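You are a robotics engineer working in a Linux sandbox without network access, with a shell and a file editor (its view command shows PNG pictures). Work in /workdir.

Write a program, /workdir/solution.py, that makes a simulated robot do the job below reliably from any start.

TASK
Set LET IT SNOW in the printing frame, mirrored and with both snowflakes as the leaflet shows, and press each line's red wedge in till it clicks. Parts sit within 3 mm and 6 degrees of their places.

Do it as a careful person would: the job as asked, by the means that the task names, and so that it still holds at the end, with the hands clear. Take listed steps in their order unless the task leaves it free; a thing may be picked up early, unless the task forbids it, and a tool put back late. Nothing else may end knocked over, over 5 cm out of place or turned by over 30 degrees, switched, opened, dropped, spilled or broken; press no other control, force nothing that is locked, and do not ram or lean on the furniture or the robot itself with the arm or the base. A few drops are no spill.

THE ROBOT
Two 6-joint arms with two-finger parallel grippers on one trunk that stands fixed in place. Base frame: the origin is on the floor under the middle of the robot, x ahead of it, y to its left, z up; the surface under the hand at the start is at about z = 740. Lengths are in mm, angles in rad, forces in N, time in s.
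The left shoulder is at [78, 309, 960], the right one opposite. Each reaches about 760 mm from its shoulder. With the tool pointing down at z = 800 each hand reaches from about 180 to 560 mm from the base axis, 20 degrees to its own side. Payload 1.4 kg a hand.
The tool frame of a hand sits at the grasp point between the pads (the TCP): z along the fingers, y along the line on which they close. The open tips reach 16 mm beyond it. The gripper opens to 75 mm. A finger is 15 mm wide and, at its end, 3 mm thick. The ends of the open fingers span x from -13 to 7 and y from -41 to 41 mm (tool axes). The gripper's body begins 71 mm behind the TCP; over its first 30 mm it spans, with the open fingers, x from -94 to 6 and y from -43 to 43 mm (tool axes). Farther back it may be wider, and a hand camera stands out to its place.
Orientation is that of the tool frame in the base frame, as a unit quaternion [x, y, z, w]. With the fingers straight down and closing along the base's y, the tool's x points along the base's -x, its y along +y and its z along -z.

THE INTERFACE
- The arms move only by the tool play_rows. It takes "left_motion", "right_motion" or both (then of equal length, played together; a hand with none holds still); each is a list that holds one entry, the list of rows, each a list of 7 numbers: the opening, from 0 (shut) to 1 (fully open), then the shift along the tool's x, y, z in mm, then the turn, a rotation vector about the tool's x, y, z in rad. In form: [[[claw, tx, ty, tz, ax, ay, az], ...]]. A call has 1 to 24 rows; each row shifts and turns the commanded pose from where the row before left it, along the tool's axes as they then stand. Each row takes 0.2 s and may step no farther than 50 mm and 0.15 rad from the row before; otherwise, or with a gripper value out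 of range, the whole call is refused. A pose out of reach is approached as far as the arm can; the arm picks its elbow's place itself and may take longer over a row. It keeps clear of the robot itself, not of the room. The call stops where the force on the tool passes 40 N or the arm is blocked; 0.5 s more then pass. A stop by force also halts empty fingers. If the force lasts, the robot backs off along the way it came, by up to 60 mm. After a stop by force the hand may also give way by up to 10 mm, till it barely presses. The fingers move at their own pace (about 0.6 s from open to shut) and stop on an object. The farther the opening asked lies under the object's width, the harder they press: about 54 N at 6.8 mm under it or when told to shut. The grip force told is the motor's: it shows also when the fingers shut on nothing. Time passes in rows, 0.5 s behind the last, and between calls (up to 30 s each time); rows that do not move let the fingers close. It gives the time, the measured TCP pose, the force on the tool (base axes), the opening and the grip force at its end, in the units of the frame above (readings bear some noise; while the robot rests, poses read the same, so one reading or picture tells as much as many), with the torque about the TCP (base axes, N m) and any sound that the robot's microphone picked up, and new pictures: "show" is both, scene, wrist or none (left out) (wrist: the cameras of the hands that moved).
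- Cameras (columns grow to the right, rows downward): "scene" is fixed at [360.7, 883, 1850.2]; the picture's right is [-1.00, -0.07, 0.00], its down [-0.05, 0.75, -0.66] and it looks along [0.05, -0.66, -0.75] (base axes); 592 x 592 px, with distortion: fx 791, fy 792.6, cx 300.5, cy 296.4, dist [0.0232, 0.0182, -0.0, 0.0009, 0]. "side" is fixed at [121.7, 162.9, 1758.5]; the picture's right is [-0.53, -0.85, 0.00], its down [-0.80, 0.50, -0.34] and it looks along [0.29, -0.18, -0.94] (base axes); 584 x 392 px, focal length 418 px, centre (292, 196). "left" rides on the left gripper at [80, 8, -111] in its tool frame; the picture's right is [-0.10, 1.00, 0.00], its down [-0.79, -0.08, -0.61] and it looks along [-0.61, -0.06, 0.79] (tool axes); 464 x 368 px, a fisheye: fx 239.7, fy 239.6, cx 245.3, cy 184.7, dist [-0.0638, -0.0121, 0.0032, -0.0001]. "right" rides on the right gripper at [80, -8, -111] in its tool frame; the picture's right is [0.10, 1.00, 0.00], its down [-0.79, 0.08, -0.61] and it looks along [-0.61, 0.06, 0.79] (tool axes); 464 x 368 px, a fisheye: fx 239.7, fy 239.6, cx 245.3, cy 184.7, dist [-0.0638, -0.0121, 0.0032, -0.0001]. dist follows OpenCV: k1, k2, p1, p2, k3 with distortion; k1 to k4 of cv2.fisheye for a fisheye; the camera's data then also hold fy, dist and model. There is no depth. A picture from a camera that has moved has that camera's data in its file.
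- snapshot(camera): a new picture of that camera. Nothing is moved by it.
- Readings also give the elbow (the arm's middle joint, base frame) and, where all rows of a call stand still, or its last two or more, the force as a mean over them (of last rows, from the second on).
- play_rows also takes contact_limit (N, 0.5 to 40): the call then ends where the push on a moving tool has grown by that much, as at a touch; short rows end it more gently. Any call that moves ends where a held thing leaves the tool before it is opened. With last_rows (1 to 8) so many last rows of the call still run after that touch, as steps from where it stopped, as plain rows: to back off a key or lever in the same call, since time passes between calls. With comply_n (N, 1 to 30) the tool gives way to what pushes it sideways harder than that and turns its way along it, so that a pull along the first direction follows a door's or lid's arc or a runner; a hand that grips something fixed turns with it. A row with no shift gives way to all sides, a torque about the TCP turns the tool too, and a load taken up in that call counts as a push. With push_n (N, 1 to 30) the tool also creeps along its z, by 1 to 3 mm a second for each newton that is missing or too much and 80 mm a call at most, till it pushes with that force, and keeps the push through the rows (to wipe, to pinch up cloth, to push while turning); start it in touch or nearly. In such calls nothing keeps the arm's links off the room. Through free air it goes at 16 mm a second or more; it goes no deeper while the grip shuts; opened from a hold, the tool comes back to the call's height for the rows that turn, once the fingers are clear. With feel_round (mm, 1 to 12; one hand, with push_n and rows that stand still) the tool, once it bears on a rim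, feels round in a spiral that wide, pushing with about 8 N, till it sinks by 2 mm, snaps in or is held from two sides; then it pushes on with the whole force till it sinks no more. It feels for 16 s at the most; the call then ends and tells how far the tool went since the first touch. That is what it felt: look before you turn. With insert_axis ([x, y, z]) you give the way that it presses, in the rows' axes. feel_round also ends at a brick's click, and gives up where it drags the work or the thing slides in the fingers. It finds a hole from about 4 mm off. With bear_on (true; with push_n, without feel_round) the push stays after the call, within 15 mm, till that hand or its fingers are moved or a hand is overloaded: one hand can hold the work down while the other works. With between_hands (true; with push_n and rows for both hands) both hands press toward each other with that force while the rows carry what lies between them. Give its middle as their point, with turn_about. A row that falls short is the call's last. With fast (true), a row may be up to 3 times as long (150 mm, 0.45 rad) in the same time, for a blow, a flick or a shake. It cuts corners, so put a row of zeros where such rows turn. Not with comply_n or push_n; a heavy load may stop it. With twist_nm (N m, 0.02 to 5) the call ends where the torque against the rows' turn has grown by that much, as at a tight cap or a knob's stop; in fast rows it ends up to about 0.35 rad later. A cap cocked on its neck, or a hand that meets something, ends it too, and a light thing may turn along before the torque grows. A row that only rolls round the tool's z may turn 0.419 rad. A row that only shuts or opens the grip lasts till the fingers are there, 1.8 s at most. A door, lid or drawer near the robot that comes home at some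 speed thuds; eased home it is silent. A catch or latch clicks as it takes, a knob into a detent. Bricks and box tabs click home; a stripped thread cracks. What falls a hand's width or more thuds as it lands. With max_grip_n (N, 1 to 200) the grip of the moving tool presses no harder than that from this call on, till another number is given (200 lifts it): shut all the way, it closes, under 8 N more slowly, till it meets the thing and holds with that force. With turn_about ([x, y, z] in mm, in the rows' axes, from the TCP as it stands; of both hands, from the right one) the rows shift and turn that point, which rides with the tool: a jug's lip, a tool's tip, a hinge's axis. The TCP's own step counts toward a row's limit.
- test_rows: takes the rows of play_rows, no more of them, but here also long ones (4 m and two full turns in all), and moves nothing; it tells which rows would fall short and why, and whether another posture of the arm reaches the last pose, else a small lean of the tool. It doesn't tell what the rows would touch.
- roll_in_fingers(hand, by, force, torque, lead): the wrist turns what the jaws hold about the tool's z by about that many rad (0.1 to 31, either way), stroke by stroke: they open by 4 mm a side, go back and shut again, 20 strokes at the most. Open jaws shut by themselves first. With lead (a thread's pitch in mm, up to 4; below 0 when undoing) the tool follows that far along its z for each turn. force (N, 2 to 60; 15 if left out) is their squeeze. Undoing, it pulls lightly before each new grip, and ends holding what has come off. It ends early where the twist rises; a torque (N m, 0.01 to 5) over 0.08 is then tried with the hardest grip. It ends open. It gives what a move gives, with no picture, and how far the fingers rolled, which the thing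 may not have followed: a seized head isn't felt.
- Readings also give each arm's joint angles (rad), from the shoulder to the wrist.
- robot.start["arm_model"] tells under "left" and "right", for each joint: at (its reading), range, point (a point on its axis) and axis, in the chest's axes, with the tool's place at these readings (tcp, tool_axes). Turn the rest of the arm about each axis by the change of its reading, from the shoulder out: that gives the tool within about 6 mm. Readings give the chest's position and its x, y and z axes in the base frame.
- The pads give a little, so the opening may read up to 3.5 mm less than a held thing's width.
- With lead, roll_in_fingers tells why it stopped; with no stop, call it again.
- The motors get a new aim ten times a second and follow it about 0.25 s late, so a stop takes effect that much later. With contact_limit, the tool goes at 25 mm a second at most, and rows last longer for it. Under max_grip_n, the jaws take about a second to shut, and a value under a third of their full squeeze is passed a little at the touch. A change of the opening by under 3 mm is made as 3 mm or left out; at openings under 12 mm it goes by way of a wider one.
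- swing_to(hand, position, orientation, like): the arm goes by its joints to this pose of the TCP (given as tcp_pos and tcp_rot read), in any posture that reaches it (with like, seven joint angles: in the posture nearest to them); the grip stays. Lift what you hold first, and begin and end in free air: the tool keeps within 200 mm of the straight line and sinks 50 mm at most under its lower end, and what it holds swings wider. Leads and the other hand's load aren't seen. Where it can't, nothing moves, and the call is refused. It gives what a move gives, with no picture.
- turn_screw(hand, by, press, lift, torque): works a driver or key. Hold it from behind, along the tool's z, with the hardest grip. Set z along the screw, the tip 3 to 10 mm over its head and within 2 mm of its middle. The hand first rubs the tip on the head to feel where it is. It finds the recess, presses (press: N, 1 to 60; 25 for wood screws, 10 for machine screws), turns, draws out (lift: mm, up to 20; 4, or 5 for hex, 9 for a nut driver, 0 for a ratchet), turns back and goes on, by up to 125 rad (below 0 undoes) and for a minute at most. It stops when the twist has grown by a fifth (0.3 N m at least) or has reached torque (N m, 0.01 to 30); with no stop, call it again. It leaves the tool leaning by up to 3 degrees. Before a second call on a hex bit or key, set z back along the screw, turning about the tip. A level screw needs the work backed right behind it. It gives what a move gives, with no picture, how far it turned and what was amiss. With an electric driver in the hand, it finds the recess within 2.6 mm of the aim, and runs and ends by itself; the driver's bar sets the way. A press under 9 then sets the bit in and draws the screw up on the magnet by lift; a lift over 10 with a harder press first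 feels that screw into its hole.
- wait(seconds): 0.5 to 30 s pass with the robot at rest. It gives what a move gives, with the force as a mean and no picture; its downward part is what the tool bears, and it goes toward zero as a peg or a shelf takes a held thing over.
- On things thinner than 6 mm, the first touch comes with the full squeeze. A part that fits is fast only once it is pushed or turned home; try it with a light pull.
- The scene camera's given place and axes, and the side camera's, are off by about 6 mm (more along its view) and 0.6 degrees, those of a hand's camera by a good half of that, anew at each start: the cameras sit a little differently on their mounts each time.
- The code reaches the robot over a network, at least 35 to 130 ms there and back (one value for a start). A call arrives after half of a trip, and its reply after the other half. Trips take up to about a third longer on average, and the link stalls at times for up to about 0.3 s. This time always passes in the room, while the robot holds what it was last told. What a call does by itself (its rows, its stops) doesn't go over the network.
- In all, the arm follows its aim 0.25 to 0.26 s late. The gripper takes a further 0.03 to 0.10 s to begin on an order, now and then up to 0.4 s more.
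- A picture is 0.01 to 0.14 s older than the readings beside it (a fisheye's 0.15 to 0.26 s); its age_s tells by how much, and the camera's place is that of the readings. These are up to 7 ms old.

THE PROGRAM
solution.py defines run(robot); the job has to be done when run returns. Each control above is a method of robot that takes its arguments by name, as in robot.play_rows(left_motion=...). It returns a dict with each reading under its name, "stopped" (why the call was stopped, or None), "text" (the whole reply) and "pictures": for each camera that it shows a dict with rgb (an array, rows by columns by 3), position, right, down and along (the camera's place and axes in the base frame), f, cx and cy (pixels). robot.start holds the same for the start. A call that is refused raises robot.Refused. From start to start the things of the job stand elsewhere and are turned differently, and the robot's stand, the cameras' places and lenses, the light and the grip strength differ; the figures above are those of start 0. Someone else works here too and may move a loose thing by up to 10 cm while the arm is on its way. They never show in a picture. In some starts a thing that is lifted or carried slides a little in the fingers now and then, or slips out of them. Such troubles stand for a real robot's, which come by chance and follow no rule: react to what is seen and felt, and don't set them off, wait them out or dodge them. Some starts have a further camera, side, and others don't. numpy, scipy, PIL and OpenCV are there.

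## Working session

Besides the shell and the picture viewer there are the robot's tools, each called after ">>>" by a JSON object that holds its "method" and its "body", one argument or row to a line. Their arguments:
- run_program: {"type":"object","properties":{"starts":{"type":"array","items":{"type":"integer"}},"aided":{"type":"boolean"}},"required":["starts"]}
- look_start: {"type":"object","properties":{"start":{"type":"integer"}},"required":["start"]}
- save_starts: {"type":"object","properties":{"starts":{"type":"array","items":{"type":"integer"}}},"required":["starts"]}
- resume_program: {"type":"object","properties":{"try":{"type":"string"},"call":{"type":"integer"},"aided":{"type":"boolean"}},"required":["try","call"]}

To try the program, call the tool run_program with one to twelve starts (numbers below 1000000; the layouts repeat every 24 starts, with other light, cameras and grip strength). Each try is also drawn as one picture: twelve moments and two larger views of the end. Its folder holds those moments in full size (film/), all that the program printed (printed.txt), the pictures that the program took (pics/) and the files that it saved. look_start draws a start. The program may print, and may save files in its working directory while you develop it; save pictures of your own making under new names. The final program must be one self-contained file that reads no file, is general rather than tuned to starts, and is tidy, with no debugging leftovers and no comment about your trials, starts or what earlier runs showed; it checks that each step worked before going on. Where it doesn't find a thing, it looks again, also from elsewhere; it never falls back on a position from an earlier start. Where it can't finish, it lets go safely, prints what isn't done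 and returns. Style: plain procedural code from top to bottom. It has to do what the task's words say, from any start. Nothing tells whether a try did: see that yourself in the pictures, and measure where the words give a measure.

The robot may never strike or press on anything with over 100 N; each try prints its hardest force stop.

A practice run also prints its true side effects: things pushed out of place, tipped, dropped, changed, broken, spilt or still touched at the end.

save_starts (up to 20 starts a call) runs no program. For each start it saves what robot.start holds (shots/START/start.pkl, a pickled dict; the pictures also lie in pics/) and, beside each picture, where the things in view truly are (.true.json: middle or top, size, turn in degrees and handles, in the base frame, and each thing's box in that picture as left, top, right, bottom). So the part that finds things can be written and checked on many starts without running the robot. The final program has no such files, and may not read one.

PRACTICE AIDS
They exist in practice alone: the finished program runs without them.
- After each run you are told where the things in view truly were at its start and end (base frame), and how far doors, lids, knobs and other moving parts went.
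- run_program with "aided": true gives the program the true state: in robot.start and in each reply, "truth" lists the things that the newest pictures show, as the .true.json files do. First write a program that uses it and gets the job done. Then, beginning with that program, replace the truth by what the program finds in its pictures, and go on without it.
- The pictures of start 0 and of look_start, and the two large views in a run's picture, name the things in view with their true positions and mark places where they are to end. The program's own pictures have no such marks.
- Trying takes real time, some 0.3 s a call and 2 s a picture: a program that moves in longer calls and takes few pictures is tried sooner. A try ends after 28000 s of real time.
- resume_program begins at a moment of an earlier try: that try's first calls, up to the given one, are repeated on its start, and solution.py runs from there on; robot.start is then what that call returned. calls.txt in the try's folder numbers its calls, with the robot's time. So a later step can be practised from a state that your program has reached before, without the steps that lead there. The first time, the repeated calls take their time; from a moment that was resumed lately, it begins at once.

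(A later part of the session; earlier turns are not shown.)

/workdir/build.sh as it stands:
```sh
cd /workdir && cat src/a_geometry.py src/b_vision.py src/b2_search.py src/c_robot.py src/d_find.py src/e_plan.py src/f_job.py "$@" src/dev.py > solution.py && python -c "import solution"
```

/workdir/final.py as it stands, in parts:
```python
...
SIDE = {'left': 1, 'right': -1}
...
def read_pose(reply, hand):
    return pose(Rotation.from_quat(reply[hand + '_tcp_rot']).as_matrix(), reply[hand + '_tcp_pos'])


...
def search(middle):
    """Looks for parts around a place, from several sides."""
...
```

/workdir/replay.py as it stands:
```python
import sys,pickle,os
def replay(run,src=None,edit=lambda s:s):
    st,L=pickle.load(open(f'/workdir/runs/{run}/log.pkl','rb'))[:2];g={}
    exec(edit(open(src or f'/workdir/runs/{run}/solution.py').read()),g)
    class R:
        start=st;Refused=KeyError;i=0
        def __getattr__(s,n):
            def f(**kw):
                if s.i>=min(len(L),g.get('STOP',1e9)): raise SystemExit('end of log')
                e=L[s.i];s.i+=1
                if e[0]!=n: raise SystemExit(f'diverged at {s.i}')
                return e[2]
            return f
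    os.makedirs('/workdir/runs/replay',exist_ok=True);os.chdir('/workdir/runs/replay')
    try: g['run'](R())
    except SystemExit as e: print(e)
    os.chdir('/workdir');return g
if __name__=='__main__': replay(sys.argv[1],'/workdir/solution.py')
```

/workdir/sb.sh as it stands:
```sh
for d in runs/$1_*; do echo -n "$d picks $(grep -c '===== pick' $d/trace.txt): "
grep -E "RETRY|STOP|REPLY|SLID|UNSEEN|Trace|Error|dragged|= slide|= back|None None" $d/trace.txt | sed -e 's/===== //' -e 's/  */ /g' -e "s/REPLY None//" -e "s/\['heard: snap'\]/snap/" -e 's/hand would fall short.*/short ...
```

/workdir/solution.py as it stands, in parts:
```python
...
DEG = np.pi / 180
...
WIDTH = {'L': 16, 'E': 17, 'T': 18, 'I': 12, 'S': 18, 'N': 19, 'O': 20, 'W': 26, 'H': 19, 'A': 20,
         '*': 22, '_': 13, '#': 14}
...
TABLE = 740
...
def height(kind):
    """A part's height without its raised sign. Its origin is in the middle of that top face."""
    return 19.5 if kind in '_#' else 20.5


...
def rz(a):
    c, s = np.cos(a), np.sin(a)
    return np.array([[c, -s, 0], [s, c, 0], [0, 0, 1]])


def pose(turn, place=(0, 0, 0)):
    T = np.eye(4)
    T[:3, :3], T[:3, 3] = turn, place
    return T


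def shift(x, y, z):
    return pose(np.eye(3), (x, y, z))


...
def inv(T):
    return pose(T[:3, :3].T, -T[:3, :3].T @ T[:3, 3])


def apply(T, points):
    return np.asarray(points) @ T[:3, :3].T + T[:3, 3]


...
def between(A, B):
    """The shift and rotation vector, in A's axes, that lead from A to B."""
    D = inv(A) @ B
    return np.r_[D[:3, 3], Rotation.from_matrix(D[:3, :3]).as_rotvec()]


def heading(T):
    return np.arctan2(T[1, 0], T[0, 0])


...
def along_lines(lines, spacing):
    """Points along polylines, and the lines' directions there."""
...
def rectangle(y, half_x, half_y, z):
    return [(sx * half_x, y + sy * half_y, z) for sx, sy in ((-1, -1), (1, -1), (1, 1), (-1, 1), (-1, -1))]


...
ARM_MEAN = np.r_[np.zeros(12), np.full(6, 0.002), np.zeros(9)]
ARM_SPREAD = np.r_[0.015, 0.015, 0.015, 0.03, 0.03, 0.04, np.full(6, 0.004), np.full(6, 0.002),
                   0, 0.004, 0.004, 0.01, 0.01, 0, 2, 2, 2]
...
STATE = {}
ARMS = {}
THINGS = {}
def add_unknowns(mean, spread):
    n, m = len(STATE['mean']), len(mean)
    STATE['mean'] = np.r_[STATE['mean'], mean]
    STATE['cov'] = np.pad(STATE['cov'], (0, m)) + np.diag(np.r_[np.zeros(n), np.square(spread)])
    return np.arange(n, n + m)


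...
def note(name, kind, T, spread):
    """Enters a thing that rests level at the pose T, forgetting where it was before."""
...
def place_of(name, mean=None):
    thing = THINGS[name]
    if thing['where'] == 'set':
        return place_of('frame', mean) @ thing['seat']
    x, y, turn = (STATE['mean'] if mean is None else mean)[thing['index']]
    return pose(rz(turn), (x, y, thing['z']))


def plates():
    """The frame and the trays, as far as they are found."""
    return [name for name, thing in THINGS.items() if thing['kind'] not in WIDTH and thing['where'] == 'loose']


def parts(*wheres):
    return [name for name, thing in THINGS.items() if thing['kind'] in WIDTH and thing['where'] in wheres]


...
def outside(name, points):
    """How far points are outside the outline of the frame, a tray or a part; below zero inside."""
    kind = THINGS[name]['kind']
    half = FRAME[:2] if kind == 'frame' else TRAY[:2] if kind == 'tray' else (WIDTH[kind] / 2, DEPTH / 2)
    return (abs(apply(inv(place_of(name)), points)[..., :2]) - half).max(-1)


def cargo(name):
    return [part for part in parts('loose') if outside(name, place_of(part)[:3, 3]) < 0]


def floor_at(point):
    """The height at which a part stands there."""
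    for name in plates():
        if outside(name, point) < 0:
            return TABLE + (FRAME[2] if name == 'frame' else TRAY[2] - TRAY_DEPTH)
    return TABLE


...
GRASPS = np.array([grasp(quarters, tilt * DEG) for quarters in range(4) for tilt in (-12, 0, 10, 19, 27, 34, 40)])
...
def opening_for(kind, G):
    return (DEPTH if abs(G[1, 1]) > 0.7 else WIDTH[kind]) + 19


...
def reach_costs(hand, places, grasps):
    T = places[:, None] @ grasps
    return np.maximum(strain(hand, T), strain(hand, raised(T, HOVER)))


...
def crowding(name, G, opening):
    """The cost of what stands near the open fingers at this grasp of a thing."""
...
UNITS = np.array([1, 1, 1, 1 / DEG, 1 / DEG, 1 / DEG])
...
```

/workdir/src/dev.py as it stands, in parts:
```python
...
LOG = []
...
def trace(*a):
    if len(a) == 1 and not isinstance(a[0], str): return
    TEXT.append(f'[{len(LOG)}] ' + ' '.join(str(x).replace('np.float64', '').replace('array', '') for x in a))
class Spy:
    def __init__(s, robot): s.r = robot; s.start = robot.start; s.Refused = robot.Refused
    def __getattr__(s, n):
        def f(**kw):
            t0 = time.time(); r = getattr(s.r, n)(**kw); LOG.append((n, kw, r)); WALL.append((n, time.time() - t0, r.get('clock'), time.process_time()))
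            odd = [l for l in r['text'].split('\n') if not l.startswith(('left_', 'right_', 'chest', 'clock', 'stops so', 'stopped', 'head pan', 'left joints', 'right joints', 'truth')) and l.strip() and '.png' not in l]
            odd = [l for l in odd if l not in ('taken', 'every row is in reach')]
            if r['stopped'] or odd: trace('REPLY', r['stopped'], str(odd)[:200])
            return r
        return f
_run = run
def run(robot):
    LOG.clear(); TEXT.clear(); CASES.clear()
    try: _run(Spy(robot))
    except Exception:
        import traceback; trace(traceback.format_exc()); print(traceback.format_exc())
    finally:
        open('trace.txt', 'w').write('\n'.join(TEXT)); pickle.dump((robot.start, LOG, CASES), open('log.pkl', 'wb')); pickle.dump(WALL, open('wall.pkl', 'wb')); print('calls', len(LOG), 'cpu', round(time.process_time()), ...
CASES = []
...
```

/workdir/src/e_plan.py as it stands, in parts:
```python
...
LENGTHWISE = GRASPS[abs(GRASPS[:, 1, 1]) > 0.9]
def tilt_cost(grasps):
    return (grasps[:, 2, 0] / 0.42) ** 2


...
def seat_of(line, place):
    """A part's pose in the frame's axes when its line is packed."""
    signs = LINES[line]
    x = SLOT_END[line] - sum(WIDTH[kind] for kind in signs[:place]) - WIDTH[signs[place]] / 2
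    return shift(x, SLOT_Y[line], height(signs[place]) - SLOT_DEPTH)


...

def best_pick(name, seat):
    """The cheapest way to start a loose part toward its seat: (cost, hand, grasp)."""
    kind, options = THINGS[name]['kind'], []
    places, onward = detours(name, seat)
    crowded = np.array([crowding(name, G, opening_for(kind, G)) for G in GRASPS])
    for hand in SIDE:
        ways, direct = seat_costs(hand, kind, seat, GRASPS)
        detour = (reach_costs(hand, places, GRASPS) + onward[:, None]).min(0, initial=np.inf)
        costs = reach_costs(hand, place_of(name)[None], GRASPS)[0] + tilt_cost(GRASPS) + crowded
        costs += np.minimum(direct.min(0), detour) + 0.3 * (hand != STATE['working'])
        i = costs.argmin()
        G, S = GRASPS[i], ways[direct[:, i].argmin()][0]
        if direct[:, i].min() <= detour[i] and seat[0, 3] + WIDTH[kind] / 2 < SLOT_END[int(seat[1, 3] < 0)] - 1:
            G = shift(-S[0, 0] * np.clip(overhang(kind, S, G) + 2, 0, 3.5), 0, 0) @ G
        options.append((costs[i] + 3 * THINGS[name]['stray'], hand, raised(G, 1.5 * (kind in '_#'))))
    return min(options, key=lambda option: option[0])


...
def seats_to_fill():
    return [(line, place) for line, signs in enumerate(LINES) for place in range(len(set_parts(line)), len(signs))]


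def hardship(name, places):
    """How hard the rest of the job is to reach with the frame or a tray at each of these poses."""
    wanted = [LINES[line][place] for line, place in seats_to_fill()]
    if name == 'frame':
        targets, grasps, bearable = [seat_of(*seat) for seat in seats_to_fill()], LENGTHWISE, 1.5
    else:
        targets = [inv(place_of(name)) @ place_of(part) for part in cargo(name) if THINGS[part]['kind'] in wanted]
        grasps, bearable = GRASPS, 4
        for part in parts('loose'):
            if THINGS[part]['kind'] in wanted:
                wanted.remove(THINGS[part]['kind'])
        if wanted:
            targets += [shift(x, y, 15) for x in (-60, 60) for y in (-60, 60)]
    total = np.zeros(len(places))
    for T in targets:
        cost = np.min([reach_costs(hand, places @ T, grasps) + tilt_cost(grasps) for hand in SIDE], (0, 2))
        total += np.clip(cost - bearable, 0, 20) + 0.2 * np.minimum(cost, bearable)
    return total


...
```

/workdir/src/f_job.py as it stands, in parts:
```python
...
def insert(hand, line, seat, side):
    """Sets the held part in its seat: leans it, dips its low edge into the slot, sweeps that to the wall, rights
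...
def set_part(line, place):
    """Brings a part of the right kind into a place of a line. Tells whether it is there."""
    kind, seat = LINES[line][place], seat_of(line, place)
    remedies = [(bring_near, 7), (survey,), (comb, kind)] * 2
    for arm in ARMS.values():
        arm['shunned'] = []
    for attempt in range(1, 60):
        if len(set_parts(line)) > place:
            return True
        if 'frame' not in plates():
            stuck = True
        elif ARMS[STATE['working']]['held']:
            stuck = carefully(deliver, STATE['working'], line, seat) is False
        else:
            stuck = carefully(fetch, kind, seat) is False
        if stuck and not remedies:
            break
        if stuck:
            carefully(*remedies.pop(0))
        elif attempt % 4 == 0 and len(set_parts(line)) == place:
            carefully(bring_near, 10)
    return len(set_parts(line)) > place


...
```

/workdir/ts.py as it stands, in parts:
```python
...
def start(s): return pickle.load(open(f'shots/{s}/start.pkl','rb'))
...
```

View /workdir/v/a.png

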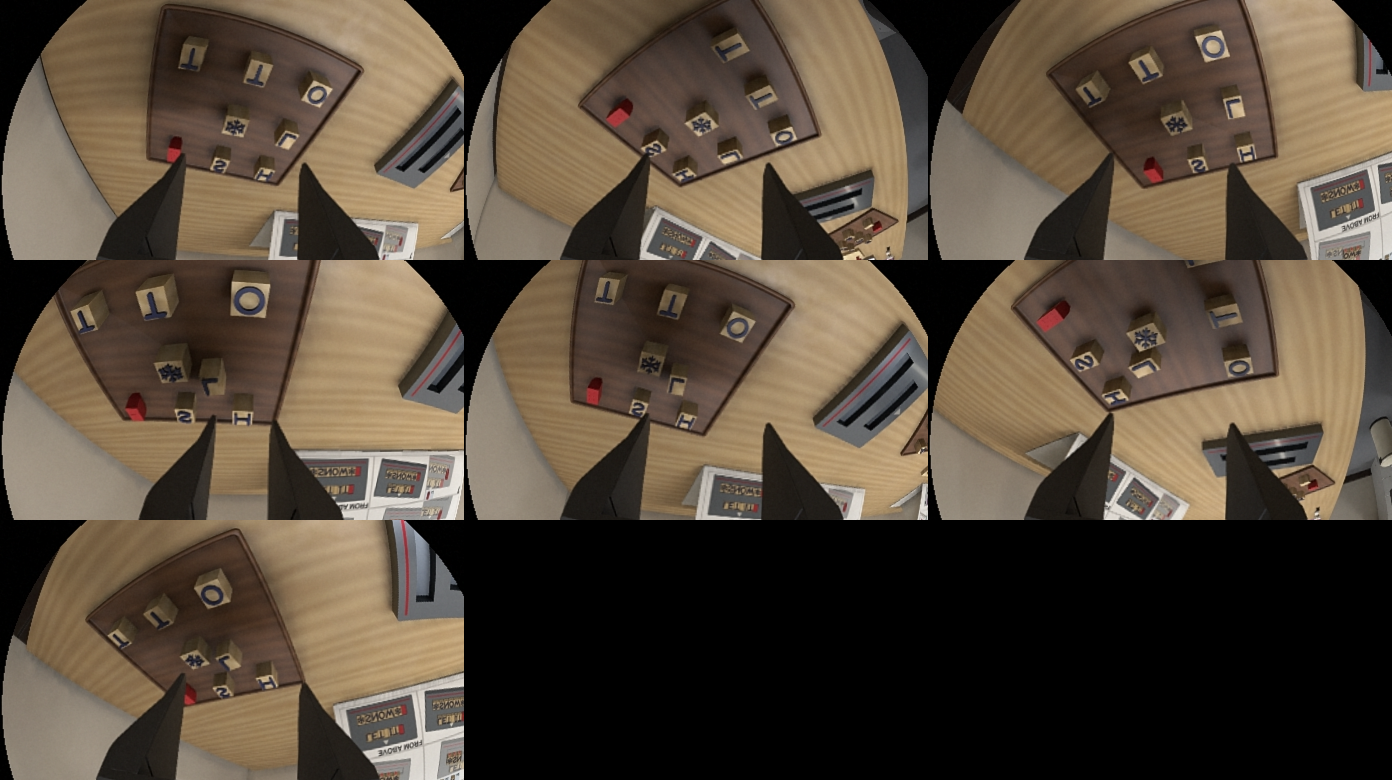

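>>> {"method": "run_program", "body": {
  "starts": [104]
}}

```text
start 104: the program ran to its end; ended at 1046 s after 610 calls; force stops 0; side effects: none; picture: runs/024_start104/film.png
truly, at the start (base frame, mm): printing frame middle [553.0, -20.0, 748.0], turned -12.0 degrees; letter l block middle [588.0, -245.0, 756.0], turned -104.0 degrees; letter e block middle [535.0, 228.0, 756.0], turned 109.0 degrees; letter t block middle [503.0, -342.0, 756.0], turned -101.0 degrees; blank space block middle [495.0, 153.0, 754.0], turned -67.0 degrees; letter i block middle [576.0, 302.0, 756.0], turned 24.0 degrees; letter t block middle [514.0, -287.0, 756.0], turned -99.0 degrees; snowflake block middle [555.0, 175.0, 756.0], turned -71.0 degrees; letter s block middle [639.0, -312.0, 756.0], turned 76.0 degrees; letter n block middle [516.0, 280.0, 756.0], turned -72.0 degrees; letter o block middle [525.0, -232.0, 756.0], turned -103.0 degrees; letter w block middle [595.0, 250.0, 756.0], turned 21.0 degrees; snowflake block middle [577.0, -299.0, 756.0], turned -99.0 degrees; locking wedge middle [628.0, -367.0, 754.0], turned -101.0 degrees; locking wedge middle [476.0, 205.0, 754.0], turned -69.0 degrees; shallow type tray middle [577.0, -299.0, 744.0], turned -101.0 degrees
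truly, at the end (base frame, mm): printing frame middle [553.0, -20.0, 748.0], turned -12.0 degrees; letter l block middle [605.0, -6.0, 758.0], turned -12.0 degrees; letter e block middle [588.0, -3.0, 758.0], turned -13.0 degrees; letter t block middle [571.0, 1.0, 758.0], turned -12.0 degrees; blank space block middle [556.0, 4.0, 756.0], turned -12.0 degrees; letter i block middle [544.0, 7.0, 758.0], turned -12.0 degrees; letter t block middle [529.0, 10.0, 758.0], turned -13.0 degrees; snowflake block middle [505.0, -34.0, 758.0], turned -13.0 degrees; letter s block middle [588.0, -52.0, 758.0], turned -13.0 degrees; letter n block middle [570.0, -48.0, 758.0], turned -13.0 degrees; letter o block middle [551.0, -44.0, 758.0], turned 167.0 degrees; letter w block middle [529.0, -39.0, 758.0], turned -13.0 degrees; snowflake block middle [607.0, -57.0, 758.0], turned 168.0 degrees; locking wedge middle [485.0, -29.0, 756.0], turned 167.0 degrees; locking wedge middle [512.0, 14.0, 756.0], turned -13.0 degrees; snowman hat middle [455.0, 605.0, 746.0], turned -90.0 degrees
calls 610 cpu 149 {'snapshot': 138, 'play_rows': 720, 'test_rows': 43}
```

```bash
cd /workdir && awk -F'[][]' '$2>=56 && $2<=135' runs/024_start104/trace.txt | cut -c1-210 | grep -v "plate \|find " | head -90; cat runs/023_start104/pics/080_right.json
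```

```text
[57] 
[57] hardship frame 11.3
[57] hardship tray 1 0.6
[57] hardship tray 2 1.1
[57] ===== pick L L17 right 10.0
[62] ident [ 591.39 -247.29  742.55] [('L', 0.05, 0.79, -104, (1.0))]
[62] part L17 (0.79, 0.04, (1.4), ([-0.32, -2.56,  1.08, -0.71, -0.21, -0.38]))
[64] part L17 (0.77, 0.06, (1.4), ([-0.73,  1.11,  1.56,  1.76,  0.05, -0.13]))
[64] part L17 (0.77, 0.13, (16.9), ([-0.62, -0.45,  2.01,  8.2 ,  0.12, -0.2 ]))
[64] pick off [  3.74   1.17 -16.68   0.21  -0.78  -0.06]
[67] part L17 (0.76, 0.05, (1.9), ([-0.28,  1.53, -1.07,  0.61, -0.27, -0.51]))
[67] pick off [-0.01  0.35 -1.28  0.13  0.06 -0.1 ]
[68] width 14.8 [-0.   -0.   -1.28 -0.06  0.   -0.  ]
[69] --- deliver 8.6 0
[72] held L17 0.02 -0.2
[74] put [-3.2 -0.5  2.2] [ 0.25 -2.45 -0.46 -0.39 -0.19  0.  ]
[78] part L17 (0.83, 0.03, (0.5), ([ 0.09, -0.88, -2.  , -0.03,  0.28, -1.17]))
[78] part L17 (0.83, 0.11, (3.7), ([ 0.02,  1.37, -3.56, -3.38,  0.59, -1.12]))
[78] ===== pick L L17 left 5.9
[83] ident [ 466.69 -131.11  743.61] [('L', 0.02, 0.78, -74, (1.0)), ('L', 0.02, 0.78, -74, (1.0)), ('T', 0.09, 0.75, 108, (1.0)), ('T', 0.1, 0.74, 105, (1.0))]
[83] part L17 (0.78, 0.02, (2.8), ([0.16, 1.42, 2.11, 0.1 , 0.8 , 1.15]))
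[83] part L17 (0.79, 0.03, (4.7), ([-0.36,  1.45,  2.4 , -0.03,  1.33,  1.49]))
[85] part L17 (0.72, 0.04, (1.3), ([ 1.07, -0.8 ,  0.95,  0.44,  0.38,  0.01]))
[85] pick off [  0.43  -0.59 -20.08   0.08  -0.18  -0.03]
[88] part L17 (0.72, 0.09, (1.4), ([-1.7 ,  1.06,  0.57,  0.25,  0.31, -0.1 ]))
[88] pick off [-0.04  0.4   1.33  0.13  0.05  0.01]
[89] width 22.9 [-0.03  0.    1.33  0.    0.05  0.  ]
[90] --- deliver 3.2 1
[93] insert L over -9 entry -6.0 tilt 40 [-0.51  1.02  1.02  0.39  0.09  0.32]
[93] held L17 0.04 0.0
[97] held L17 0.04 0.1
[97] edge [-5.15  1.72 15.81] [7.9  0.13 0.28] F [0.76 0.27 0.3 ]
[99] held L17 0.04 0.1
[99] edge [-5.38  2.88 15.75] [8.23 0.22 0.11] F [ 0.74 -0.55  0.6 ]
[100] edge [-9.85  3.23  7.95] [7.9  1.06 0.04] F [ 2.09 -0.67  3.3 ]
[102] edge [-8.98 -0.04  1.12] [-0.04  0.95 -0.56] F [ 2.7  -0.64  2.9 ]
[103] edge [ 0.26 -1.63  6.08] [-0.2  -0.36  0.2 ] F [ 7.   -2.05  0.6 ]
[107] part L17 (0.69, 0.03, (4.4), ([-0.43, -0.08,  0.73, -0.74, -0.48, -0.44]))
[107] ===== pick E E6 left 8.3
[110] ident [534.89 233.78 743.25] [('E', 0.06, 0.79, 109, (1.0)), ('E', 0.06, 0.79, 109, (1.0))]
[110] part E6 (0.79, 0.06, (1.1), ([-0.71, -0.03, -1.53, -0.45, -0.84,  0.34]))
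[112] part E6 (0.84, 0.05, (1.2), ([ 0.61, -0.65,  0.34, -0.04, -0.17,  0.41]))
[112] pick off [ -0.26   0.45 -20.3   -0.07   0.23   0.04]
[114] part E6 (0.83, 0.04, (2.7), ([-0.54, -0.62, -1.29,  0.15, -1.28,  0.54]))
[114] pick off [-0.82  0.99 -1.31  0.12  0.58  0.25]
[115] width 15.9 [ 0.    0.76 -1.29  0.58 -0.   -0.  ]
[116] --- deliver 8.2 0
[120] held E6 0.02 -0.1
[120] part #2 (0.88, 0.01, (2.0), ([ 2.27,  0.74,  1.74,  1.58, -0.03, -0.59]))
[122] put [-1.2 -0.5  2.4] [-0.95 -0.67 -0.54 -0.12  0.2   0.07]
[126] part E6 (0.81, 0.03, (0.2), ([-0.86,  0.16, -0.91,  0.18, -0.25,  0.16]))
[126] ===== pick E E6 left 4.8
[130] ident [445.5  267.73 744.  ] [('E', 0.02, 0.85, 0, (1.0)), ('E', 0.02, 0.85, 0, (1.0)), ('W', 0.17, 0.78, 89, (1.0)), ('W', 0.17, 0.79, 90, (1.0)), ('L', 0.18, 0.81, 1, (1.0)), ('L', 0.18, 0.81, 1, (1.0))
[130] part E6 (0.85, 0.02, (0.5), ([-1.24, -0.3 , -0.63,  0.98, -0.44,  0.1 ]))
[132] part E6 (0.81, 0.03, (1.3), ([ 0.77, -1.01,  0.25,  0.75, -0.69, -0.05]))
[132] pick off [  3.82  -1.29 -14.9   -0.17  -0.95  -0.14]
[135] part E6 (0.74, 0.04, (2.4), ([ 0.44,  1.4 , -0.69,  0.35, -0.15, -0.03]))
[135] pick off [ 0.22  2.69  0.46 -0.25 -0.13  0.26]
{"position": [451.4, -271.3, 940.3], "right": [-0.2093, 0.9777, -0.0124], "down": [0.5851, 0.1354, 0.7996], "along": [0.7836, 0.16, -0.6004], "f": 239.7, "cx": 245.3, "cy": 184.7, "fy": 239.6, "dist": [-0.0638, -0.0121, 0.0032, -0.0001], "model": "fisheye", "age_s": 0.206}
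```

```bash
cd /workdir && python - <<'E'
p='src/dev.py'; s=open(p).read()
s=s.replace("""    def __init__(s, robot): s.r = robot; s.start = robot.start; s.Refused = robot.Refused
""","""    def __init__(s, robot):
        s.r = robot; s.start = robot.start; s.Refused = robot.Refused
        if 'left' not in (s.start.get('pictures') or {}):
            for hand in SIDE:
                T = read_pose(robot.wait(seconds=0.5), hand); T[2, 3] = max(T[2, 3], 900)
                robot.swing_to(hand=hand, position=T[:3, 3].tolist(), orientation=Rotation.from_matrix(T[:3, :3]).as_quat().tolist())
                robot.play_rows(**{hand + '_motion': [[[1, 0, 0, 0, 0, 0, 0]] * 3]})
            s.start = dict(robot.wait(seconds=0.5)); s.start['pictures'] = {}
            for cam in ('left', 'right', 'scene', 'side'):
                try: s.start['pictures'][cam] = robot.snapshot(camera=cam)['pictures'][cam]
                except robot.Refused: pass
""").replace("try: _run(Spy(robot))","spy = Spy(robot)\n    try: _run(spy)").replace("pickle.dump((robot.start, LOG","pickle.dump((spy.start, LOG")
open(p,'w').write(s)
E
bash build.sh
```

```text
(no output)
```

>>> {"method": "resume_program", "body": {
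  "try": "023_start104",
  "call": 61
}}

```text
start 104: the program ran to its end; ended at 634 s after 231 calls; force stops 0; side effects: none; picture: runs/025_start104/film.png
truly, at the start (base frame, mm): printing frame middle [553.0, -20.0, 748.0], turned -12.0 degrees; letter l block middle [588.0, -245.0, 756.0], turned -104.0 degrees; letter e block middle [535.0, 228.0, 756.0], turned 109.0 degrees; letter t block middle [503.0, -342.0, 756.0], turned -101.0 degrees; blank space block middle [495.0, 153.0, 754.0], turned -67.0 degrees; letter i block middle [576.0, 302.0, 756.0], turned 24.0 degrees; letter t block middle [514.0, -287.0, 756.0], turned -99.0 degrees; snowflake block middle [555.0, 175.0, 756.0], turned -71.0 degrees; letter s block middle [639.0, -312.0, 756.0], turned 76.0 degrees; letter n block middle [516.0, 280.0, 756.0], turned -72.0 degrees; letter o block middle [525.0, -232.0, 756.0], turned -103.0 degrees; letter w block middle [595.0, 250.0, 756.0], turned 21.0 degrees; snowflake block middle [577.0, -299.0, 756.0], turned -99.0 degrees; locking wedge middle [628.0, -367.0, 754.0], turned -101.0 degrees; locking wedge middle [476.0, 205.0, 754.0], turned -69.0 degrees; shallow type tray middle [577.0, -299.0, 744.0], turned -101.0 degrees
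truly, at the end (base frame, mm): printing frame middle [487.0, -58.0, 748.0], turned -41.0 degrees; letter l block middle [599.0, -273.0, 756.0], turned -94.0 degrees; letter e block middle [535.0, 228.0, 756.0], turned 109.0 degrees; letter t block middle [503.0, -342.0, 756.0], turned -101.0 degrees; blank space block middle [495.0, 153.0, 754.0], turned -67.0 degrees; letter i block middle [576.0, 302.0, 756.0], turned 24.0 degrees; letter t block middle [514.0, -287.0, 756.0], turned -99.0 degrees; snowflake block middle [555.0, 175.0, 756.0], turned -71.0 degrees; letter s block middle [639.0, -312.0, 756.0], turned 76.0 degrees; letter n block middle [516.0, 280.0, 756.0], turned -72.0 degrees; letter o block middle [525.0, -232.0, 756.0], turned -103.0 degrees; letter w block middle [595.0, 250.0, 756.0], turned 21.0 degrees; snowflake block middle [577.0, -299.0, 756.0], turned -99.0 degrees; locking wedge middle [628.0, -367.0, 754.0], turned -101.0 degrees; locking wedge middle [476.0, 205.0, 754.0], turned -69.0 degrees; shallow type tray middle [535.0, 228.0, 744.0], turned -69.0 degrees
Not done: line 1 from place 1 on, and line 2.
calls 220 cpu 142 {'play_rows': 164, 'snapshot': 65, 'test_rows': 47}
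```

```bash
cd /workdir && cut -c1-260 runs/025_start104/trace.txt | grep -n "ident \[ *\(5[6-9]\|6[01]\)[0-9.]* *-\(2[5-9]\|3[01]\)\|=====\|HAVE\|hardship" | head -90
```

```text
68:[41] ident [ 580.27 -304.93  746.61] [('*', 0.08, 0.8, 80, (1.0)), ('*', 0.08, 0.8, 80, (1.0)), ('*', 0.37, 0.71, 167, (1.0)), ('*', 0.38, 0.72, 170, (1.0))]
70:[41] ident [ 601.23 -281.91  747.65] [('L', 0.03, 0.82, -94, (1.0)), ('L', 0.03, 0.82, -94, (1.0)), ('E', 0.16, 0.75, -94, (1.0)), ('E', 0.16, 0.75, -94, (1.0))]
106:HAVE frame [558.52 -17.87 757.  ] -11
107:HAVE tray 1 [534.53 229.84 749.  ] 111
108:HAVE tray 2 [ 577.44 -300.3   749.  ] 79
109:HAVE #2 [477.95 207.69 763.5 ] 111
110:HAVE N3 [517.29 282.41 764.5 ] 108
111:HAVE _4 [497.55 156.15 763.5 ] 113
112:HAVE *5 [556.71 178.57 764.5 ] 109
113:HAVE E6 [537.08 230.45 764.5 ] 109
114:HAVE W7 [596.19 253.27 764.5 ] 21
115:HAVE I8 [576.54 305.18 764.5 ] 22
116:HAVE A9 [615.69 201.53 764.5 ] -67
117:HAVE T11 [ 520.37 -285.45  764.5 ] -98
118:HAVE O12 [ 530.74 -230.6   764.5 ] 78
119:HAVE S13 [ 645.24 -309.59  764.5 ] 77
120:HAVE T14 [ 509.97 -340.31  764.5 ] -100
121:HAVE #15 [ 635.36 -364.43  763.5 ] 80
122:HAVE *16 [ 582.76 -297.56  764.5 ] 81
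123:HAVE L17 [ 604.77 -270.88  764.5 ] -93
124:HAVE H18 [ 655.45 -254.75  764.5 ] 79
125:[57] hardship frame 11.4
126:[57] hardship tray 1 0.6
127:[57] hardship tray 2 1.1
128:[57] ===== pick L L17 left inf
129:[57] hardship frame 11.4
131:[75] ===== slide frame right [-89.55 -59.84   0.     0.     0.   -30.  ] [0.34]
144:[105] ===== pick L L17 left inf
208:[146] ident [ 577.08 -298.92  749.8 ] [('*', 0.06, 0.78, 82, (1.0)), ('*', 0.06, 0.78, 82, (1.0)), ('*', 0.24, 0.69, -159, (1.0)), ('*', 0.37, 0.7, 171, (1.0))]
212:[146] ident [ 600.82 -275.12  746.06] [('L', 0.03, 0.83, -93, (1.0)), ('E', 0.16, 0.76, -93, (1.0))]
248:[162] ===== pick L L32 left inf
249:[162] ===== pick L L32 left inf
250:[162] hardship frame 2.8
251:[162] hardship tray 1 0.6
252:[162] hardship tray 2 1.1
253:[162] ===== pick L L32 left inf
318:[202] ident [ 576.72 -299.15  749.1 ] [('*', 0.07, 0.76, 81, (1.0)), ('*', 0.08, 0.76, 81, (1.0)), ('*', 0.35, 0.67, 169, (1.0)), ('*', 0.36, 0.68, 168, (1.0))]
320:[202] ident [ 599.86 -275.96  746.8 ] [('L', 0.03, 0.83, -93, (1.0)), ('L', 0.03, 0.83, -93, (1.0)), ('E', 0.16, 0.76, -94, (1.0)), ('E', 0.17, 0.76, -94, (1.0))]
354:[218] ===== pick L L48 left inf
355:[218] ===== pick L L48 left inf
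```

```bash
cd /workdir && cat > tc.py <<'E'
import replay, numpy as np, sys
g = replay.replay('025_start104', '/workdir/solution.py', lambda s: s + '\nSTOP=58\n')
globals().update({k: v for k, v in g.items() if not k.startswith('__')})
name = 'L17'
print('crowd', np.array([crowding(name, G, opening_for('L', G)) for G in GRASPS]).reshape(4, -1))
for hand in SIDE: print(hand, reach_costs(hand, place_of(name)[None], GRASPS)[0].reshape(4, -1))
print(between(place_of(name), place_of('*16')) * UNITS)
import pickle
pickle.dump(({k: v for k, v in STATE.items() if k != 'robot'}, ARMS, THINGS), open('/workdir/st104.pkl', 'wb'))
E
time python tc.py
```

```text
calls 58 cpu 65 {'test_rows': 0, 'play_rows': 0, 'snapshot': 0}
end of log
crowd [[ inf 3.92 0.26 0.   0.   0.   0.  ]
 [ inf  inf  inf  inf  inf  inf  inf]
 [0.   0.   0.   0.   0.   0.11 0.58]
 [ inf  inf  inf  inf  inf  inf  inf]]
left [[inf inf inf inf inf inf inf]
 [inf inf inf inf inf inf inf]
 [inf inf inf inf inf inf inf]
 [inf inf inf inf inf inf inf]]
right [[ inf  inf  inf  inf  inf  inf  inf]
 [ inf  inf  inf 1.46 0.   0.   0.  ]
 [ inf  inf  inf  inf  inf  inf  inf]
 [ inf  inf  inf  inf  inf  inf  inf]]
[ 27.98 -20.32   0.     0.     0.   174.81]
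real	0m53.753s
user	1m4.852s
sys	0m0.480s
```

```bash
cd /workdir && python - <<'E'
import re,glob,numpy as np
for f in sorted(glob.glob('/workdir/runs/0[12]?_start*/trace.txt')):
    if int(f.split('/')[-2][:3])<14: continue
    L=open(f).read().split('\n')
    have={}
    for l in L:
        m=re.match(r'HAVE (\S+) \[ *([-\d.]+) +([-\d.]+) +[-\d.]+ *\] (-?\d+)',l)
        if m: have[m[1]]=tuple(float(m[i]) for i in (2,3,4))
    picked=set()
    for i,l in enumerate(L):
        m=re.match(r'\[(\d+)\] ===== pick (\S) (\S+) (\S+) (\S+)',l)
        if m and m[3] not in have and m[3] not in picked and m[3]!='None':
            picked.add(m[3])
            nxt=next((x for x in L[i:i+6] if 'ident' in x),'')
            mm=re.search(r'ident \[ *([-\d.]+) +([-\d.]+) +[-\d.]+ *\] \[\(\'(.)\', [\d.]+, [\d.]+, (-?\d+)',nxt)
            olds=[(n,v) for n,v in have.items() if n[0]==m[2] and n[1:].isdigit()]
            if mm and olds:
                p=np.array([float(mm[1]),float(mm[2])]); n,v=min(olds,key=lambda o:np.hypot(*(p-o[1][:2])))
                print(f.split('/')[-2],m[1],m[3],m[5],'old',n,v,'new',p,mm[4],'d',round(np.hypot(*(p-v[:2]))))
E
```

```text
021_start73 150 E20 7.2 old E3 (570.82, 138.04, 90.0) new [542.84 146.53] 89 d 29
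021_start73 251 _21 4.9 old _5 (509.35, 80.13, 95.0) new [509.04  76.85] 94 d 3
021_start81 90 L19 5.0 old L15 (533.82, -134.02, -95.0) new [445.31 -50.26] -120 d 122
021_start82 223 T19 2.3 old T11 (441.56, -272.41, -74.0) new [ 455.09 -270.19] -68 d 14
022_start48 171 _19 4.9 old _7 (463.04, 213.48, 96.0) new [463.48 213.85] 98 d 1
022_start88 204 I19 6.3 old I8 (488.65, 224.87, -161.0) new [460.25 210.  ] -160 d 32
024_start104 275 T19 7.1 old T16 (509.47, -339.86, -101.0) new [ 554.01 -326.42] -93 d 47
024_start104 355 *20 9.3 old *13 (582.69, -297.85, 81.0) new [ 583.36 -297.99] 81 d 1
```

```bash
cd /workdir && cat > mc.py <<'E'
import re, glob, pickle, numpy as np, sys, cv2
g = {}; exec(open('/workdir/solution.py').read(), g); globals().update({k: v for k, v in g.items() if not k.startswith('__')})
S0, A0, T0 = pickle.load(open('st104.pkl', 'rb'))
def layouts():
    out = {}
    for f in sorted(glob.glob('runs/02[012]_start*/trace.txt')):
        lay = int(f.split('start')[1].split('/')[0]) % 24; have = {}
        for l in open(f):
            m = re.match(r'HAVE (.+?) \[ *([-\d.]+) +([-\d.]+) +([-\d.]+) *\] (-?\d+)', l)
            if m: have[m[1]] = pose(rz(float(m[5]) * DEG), [float(m[i]) for i in (2, 3, 4)])
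        if len(have) == 19: out[lay] = have
    return out
def load(have):
    STATE.update(mean=np.zeros(0), cov=np.zeros((0, 0)), working=None, homes=[]); THINGS.clear()
    for hand in SIDE:
        ARMS[hand] = dict(A0[hand], index=add_unknowns(ARM_MEAN, ARM_SPREAD), shunned=[])
    for n, T in have.items(): note(n, 'frame' if n == 'frame' else 'tray' if n.startswith('tray') else n[0], T, (1, .01)); THINGS[n]['stray'] = False
def gap(a, b):
    rim = lambda n: apply(place_of(n), along_lines([rectangle(0, WIDTH[THINGS[n]['kind']] / 2, 12, 0)], 3)[0])
    return min(outside(b, rim(a)).min(), outside(a, rim(b)).min())
def cases(seed, count):
    rng = np.random.default_rng(seed)
    for lay, have in sorted(layouts().items()):
        done = 0
        while done < count:
            load(have); order = []
            for k in 'LET_IT#*SNOW*#':
                order.append(rng.choice([n for n in parts('loose') if n[0] == k and n not in order]))
            i = rng.integers(14); name = str(order[i])
            for n in order[:i]: THINGS[n]['where'] = 'gone'
            a, d = rng.uniform(0, 7), rng.uniform(25, 100)
            T = shift(d * np.cos(a), d * np.sin(a), 0) @ place_of(name) @ pose(rz(rng.uniform(-30, 30) * DEG))
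            T[2, 3] = floor_at(T[:3, 3]) + height(name[0]); note(name, name[0], T, (1, .01))
            rim = apply(T, rectangle(0, WIDTH[name[0]] / 2, 12, 0))
            if outside('frame', rim).min() < 8 or any(not ((outside(t, rim) < -7).all() or (outside(t, rim) > 3).all()) for t in ('tray 1', 'tray 2')): continue
            if min(gap(name, o) for o in parts('loose') if o != name) < 5: continue
            done += 1
            yield lay, name, i
if __name__ == '__main__':
    import collections; C = collections.Counter(); print(len(layouts()))
    for lay, name, i in cases(0, 60):
        crowd = np.array([crowding(name, G, opening_for(name[0], G)) for G in GRASPS])
        reach = np.min([reach_costs(h, place_of(name)[None], GRASPS)[0] for h in SIDE], 0)
        tray = floor_at(place_of(name)[:3, 3]) > TABLE
        what = 'ok' if np.isfinite(crowd + reach).any() else 'boxed' if not np.isfinite(crowd).any() else 'unreach' if not np.isfinite(reach).any() else 'mixed'
        C[what, 'tray' if tray else 'table'] += 1
        if what != 'ok' and (not tray or what == 'boxed'): print(lay, name, what, tray, place_of(name)[:2, 3].round(), int(heading(place_of(name)) / DEG))
    print(C)
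E
time python mc.py
```

```text
22
4 I9 unreach False [ 863. -141.] 128
4 O12 unreach False [ 182. -443.] 38
4 I9 unreach False [ 843. -153.] 146
4 W8 unreach False [ 775. -289.] -41
4 N7 unreach False [810. -87.] -166
4 N7 unreach False [797. -71.] -146
4 I9 unreach False [ 803. -111.] 116
4 N7 unreach False [ 834. -143.] -151
4 T11 unreach False [ 199. -394.] -119
4 I9 unreach False [ 835. -125.] 121
4 N7 unreach False [ 796. -101.] -140
4 I9 unreach False [ 802. -105.] 142
4 I9 unreach False [812. -94.] 136
8 W8 unreach False [678. 248.] 37
8 S18 unreach False [ 720. -249.] -128
8 W8 unreach False [682. 297.] 44
8 W8 unreach False [691. 263.] 30
8 #16 unreach False [ 706. -327.] 57
10 I9 unreach False [690. 339.] -30
11 _4 boxed True [ 589. -141.] 31
11 W8 unreach False [ 725. -209.] -37
11 N7 unreach False [704.  33.] -150
11 I11 unreach False [ 757. -177.] 138
11 T13 unreach False [ 183. -327.] -145
11 T14 unreach False [ 144. -446.] -137
18 T8 unreach False [ 130. -326.] -116
18 T8 unreach False [ 163. -336.] -75
Counter({('ok', 'tray'): 913, ('ok', 'table'): 356, ('unreach', 'table'): 26, ('unreach', 'tray'): 19, ('mixed', 'tray'): 5, ('boxed', 'tray'): 1})
real	0m22.925s
user	0m22.875s
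sys	0m0.077s
```

```bash
cd /workdir && python - <<'E'
p='src/e_plan.py'; s=open(p).read()
s=s.replace('''def best_pick(name, seat):''','''def crowdings(name):
    return np.array([crowding(name, G, opening_for(THINGS[name]['kind'], G)) for G in GRASPS])


def best_pick(name, seat):''')
s=s.replace("""    crowded = np.array([crowding(name, G, opening_for(kind, G)) for G in GRASPS])
""","""    crowded = crowdings(name)
""")
s=s.replace("""[seat_of(*seat) for seat in seats_to_fill()], LENGTHWISE, 1.5""","""[(seat_of(*seat), 0) for seat in seats_to_fill()], LENGTHWISE, 1.5""")
s=s.replace("""        targets = [inv(place_of(name)) @ place_of(part) for part in cargo(name) if THINGS[part]['kind'] in wanted]
""","""        targets = [(inv(place_of(name)) @ place_of(part), crowdings(part))
                   for part in cargo(name) if THINGS[part]['kind'] in wanted]
""")
s=s.replace("""targets += [shift(x, y, 15) for x""","""targets += [(shift(x, y, 15), 0) for x""")
s=s.replace("""    for T in targets:
        cost = np.min([reach_costs(hand, places @ T, grasps) + tilt_cost(grasps) for hand in SIDE], (0, 2))
""","""    for T, crowded in targets:
        cost = np.min([reach_costs(hand, places @ T, grasps) + tilt_cost(grasps) + crowded for hand in SIDE], (0, 2))
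""")
open(p,'w').write(s)
p='src/f_job.py'; s=open(p).read()
s=s.replace("remedies = [(bring_near, 7), (survey,), (comb, kind)] * 2","remedies = [(bring_near, 13), (survey,), (comb, kind), (bring_near, 7)] * 2")
open(p,'w').write(s)
E
cp solution.py /tmp/old_solution.py; bash build.sh; cat > /tmp/h.py <<'E'
import sys; sys.path.insert(0,'/workdir')
import mc
from mc import *
o={}; exec(open('/tmp/old_solution.py').read(), o); o['STATE']=STATE; o['ARMS']=ARMS; o['THINGS']=THINGS
for lay,have in sorted(layouts().items()):
    load(have)
    print(lay, [(round(float(o['hardship'](n,place_of(n)[None])[0]),1), round(float(hardship(n,place_of(n)[None])[0]),1)) for n in plates()])
E
python /tmp/h.py
```

```text
0 [(8.4, 8.4), (0.3, 0.3), (0.0, 0.0)]
2 [(0.0, 0.0), (0.0, 0.0), (0.0, 0.0)]
3 [(0.7, 0.7), (0.0, 0.0), (0.0, 0.0)]
4 [(0.3, 0.3), (84.8, 84.8), (0.0, 0.0)]
5 [(1.2, 1.2), (0.0, 0.0), (0.0, 0.0)]
6 [(0.2, 0.2), (0.0, 0.0), (0.0, 0.0)]
7 [(0.5, 0.5), (0.0, 0.0), (0.0, 0.0)]
8 [(11.5, 11.5), (0.6, 0.6), (1.1, 1.1)]
9 [(0.1, 0.1), (0.2, 0.2), (0.6, 0.6)]
10 [(8.3, 8.3), (0.5, 0.5), (0.2, 0.2)]
11 [(0.0, 0.0), (43.7, 64.1), (1.4, 1.4)]
12 [(5.9, 5.9), (0.0, 0.0), (0.0, 0.0)]
14 [(0.3, 0.3), (0.0, 0.0), (0.0, 0.0)]
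15 [(3.4, 3.4), (1.2, 1.2), (0.1, 0.1)]
16 [(9.2, 9.2), (0.0, 0.0), (0.0, 0.0)]
17 [(0.3, 0.3), (0.0, 0.0), (0.0, 0.0)]
18 [(0.0, 0.0), (0.7, 0.7), (0.0, 0.0)]
19 [(0.1, 0.1), (0.0, 0.0), (0.0, 0.0)]
20 [(1.4, 1.4), (0.1, 0.1), (0.0, 0.0)]
21 [(0.4, 0.4), (0.0, 0.0), (0.0, 0.0)]
22 [(96.0, 96.0), (0.8, 0.8), (0.5, 0.5)]
23 [(0.0, 0.0), (0.0, 0.0), (0.0, 0.0)]
```

>>> {"method": "resume_program", "body": {
  "try": "023_start104",
  "call": 61
}}

```text
start 104: the program ran to its end; ended at 2296 s after 905 calls; force stops 0; side effects: none; picture: runs/026_start104/film.png
truly, at the start (base frame, mm): printing frame middle [553.0, -20.0, 748.0], turned -12.0 degrees; letter l block middle [588.0, -245.0, 756.0], turned -104.0 degrees; letter e block middle [535.0, 228.0, 756.0], turned 109.0 degrees; letter t block middle [503.0, -342.0, 756.0], turned -101.0 degrees; blank space block middle [495.0, 153.0, 754.0], turned -67.0 degrees; letter i block middle [576.0, 302.0, 756.0], turned 24.0 degrees; letter t block middle [514.0, -287.0, 756.0], turned -99.0 degrees; snowflake block middle [555.0, 175.0, 756.0], turned -71.0 degrees; letter s block middle [639.0, -312.0, 756.0], turned 76.0 degrees; letter n block middle [516.0, 280.0, 756.0], turned -72.0 degrees; letter o block middle [525.0, -232.0, 756.0], turned -103.0 degrees; letter w block middle [595.0, 250.0, 756.0], turned 21.0 degrees; snowflake block middle [577.0, -299.0, 756.0], turned -99.0 degrees; locking wedge middle [628.0, -367.0, 754.0], turned -101.0 degrees; locking wedge middle [476.0, 205.0, 754.0], turned -69.0 degrees; shallow type tray middle [577.0, -299.0, 744.0], turned -101.0 degrees
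truly, at the end (base frame, mm): printing frame middle [553.0, -20.0, 748.0], turned -12.0 degrees; letter l block middle [604.0, -7.0, 758.0], turned -12.0 degrees; letter e block middle [588.0, -3.0, 758.0], turned -12.0 degrees; letter t block middle [529.0, 10.0, 758.0], turned -13.0 degrees; blank space block middle [556.0, 4.0, 756.0], turned -13.0 degrees; letter i block middle [544.0, 7.0, 758.0], turned -13.0 degrees; letter t block middle [571.0, 0.0, 758.0], turned -12.0 degrees; snowflake block middle [555.0, 175.0, 756.0], turned -71.0 degrees; letter s block middle [588.0, -52.0, 758.0], turned -12.0 degrees; letter n block middle [569.0, -47.0, 762.0], turned -11.0 degrees; letter o block middle [506.0, -220.0, 756.0], turned -101.0 degrees; letter w block middle [595.0, 250.0, 756.0], turned 21.0 degrees; snowflake block middle [607.0, -56.0, 758.0], turned 168.0 degrees; locking wedge middle [619.0, -364.0, 754.0], turned -101.0 degrees; locking wedge middle [512.0, 14.0, 756.0], turned -12.0 degrees; snowman hat middle [455.0, 605.0, 746.0], turned -90.0 degrees
Not done: line 2 from place 3 on.
calls 894 cpu 796 {'test_rows': 316, 'play_rows': 947, 'snapshot': 220}
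```

```bash
cd /workdir && bash sb.sh 026 40; grep -n "===== pick" runs/026_start104/trace.txt | cut -c1-80 | head -60 | tr '\n' ';'
```

```text
runs/026_start104 picks 23: [75] slide tray 2 right [-11.17 58.95 0. 0. 0. 0. ] [0.36];[92] dragged 3.3 [ 1. -0.2 -1.6] [-0.87 -0.44 6.55 -0.41 -0.06 -0.25];[381]  snap;[482] UNSEEN N3;[493] pick N None None inf;[493] pick N None None inf;[552] pick N None None inf;[672] pick N None None inf;[672] pick N None None inf;[672] pick N None None inf;[730] pick N None None inf;[851] pick N None None inf;[851] pick N None None inf;[851] back tray 2 [58.53 -2.66 -0. ];[881] dragged 3.3 [-0.6 0.9 1.3] [ 1.63 2.03 -1.1 0.47 0.13 0.49];[893] back tray 2 [ 3.02 -2.78 -0.02];
181:[104] ===== pick L L18 right 8.9;194:[125] ===== pick L L18 left 5.9;218:[155] ===== pick E E6 left 8.4;232:[174] ===== pick E E6 left 4.8;255:[202] ===== pick T T11 right 7.3;268:[223] ===== pick T T11 left 4.3;292:[254] ===== pick _ _5 left 3.8;315:[279] ===== pick I I7 left 3.3;338:[306] ===== pick T T14 right 6.1;352:[327] ===== pick T T14 left 2.8;376:[353] ===== pick # #2 left 2.5;400:[385] ===== pick * *16 right 5.8;423:[418] ===== pick S S13 right 6.5;447:[444] ===== pick N N3 left 5.6;499:[493] ===== pick N None None inf;503:[493] ===== pick N None None inf;564:[552] ===== pick N None None inf;863:[672] ===== pick N None None inf;867:[672] ===== pick N None None inf;871:[672] ===== pick N None None inf;931:[730] ===== pick N None None inf;1232:[851] ===== pick N None None inf;1236:[851] ===== pick N None None inf;
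```

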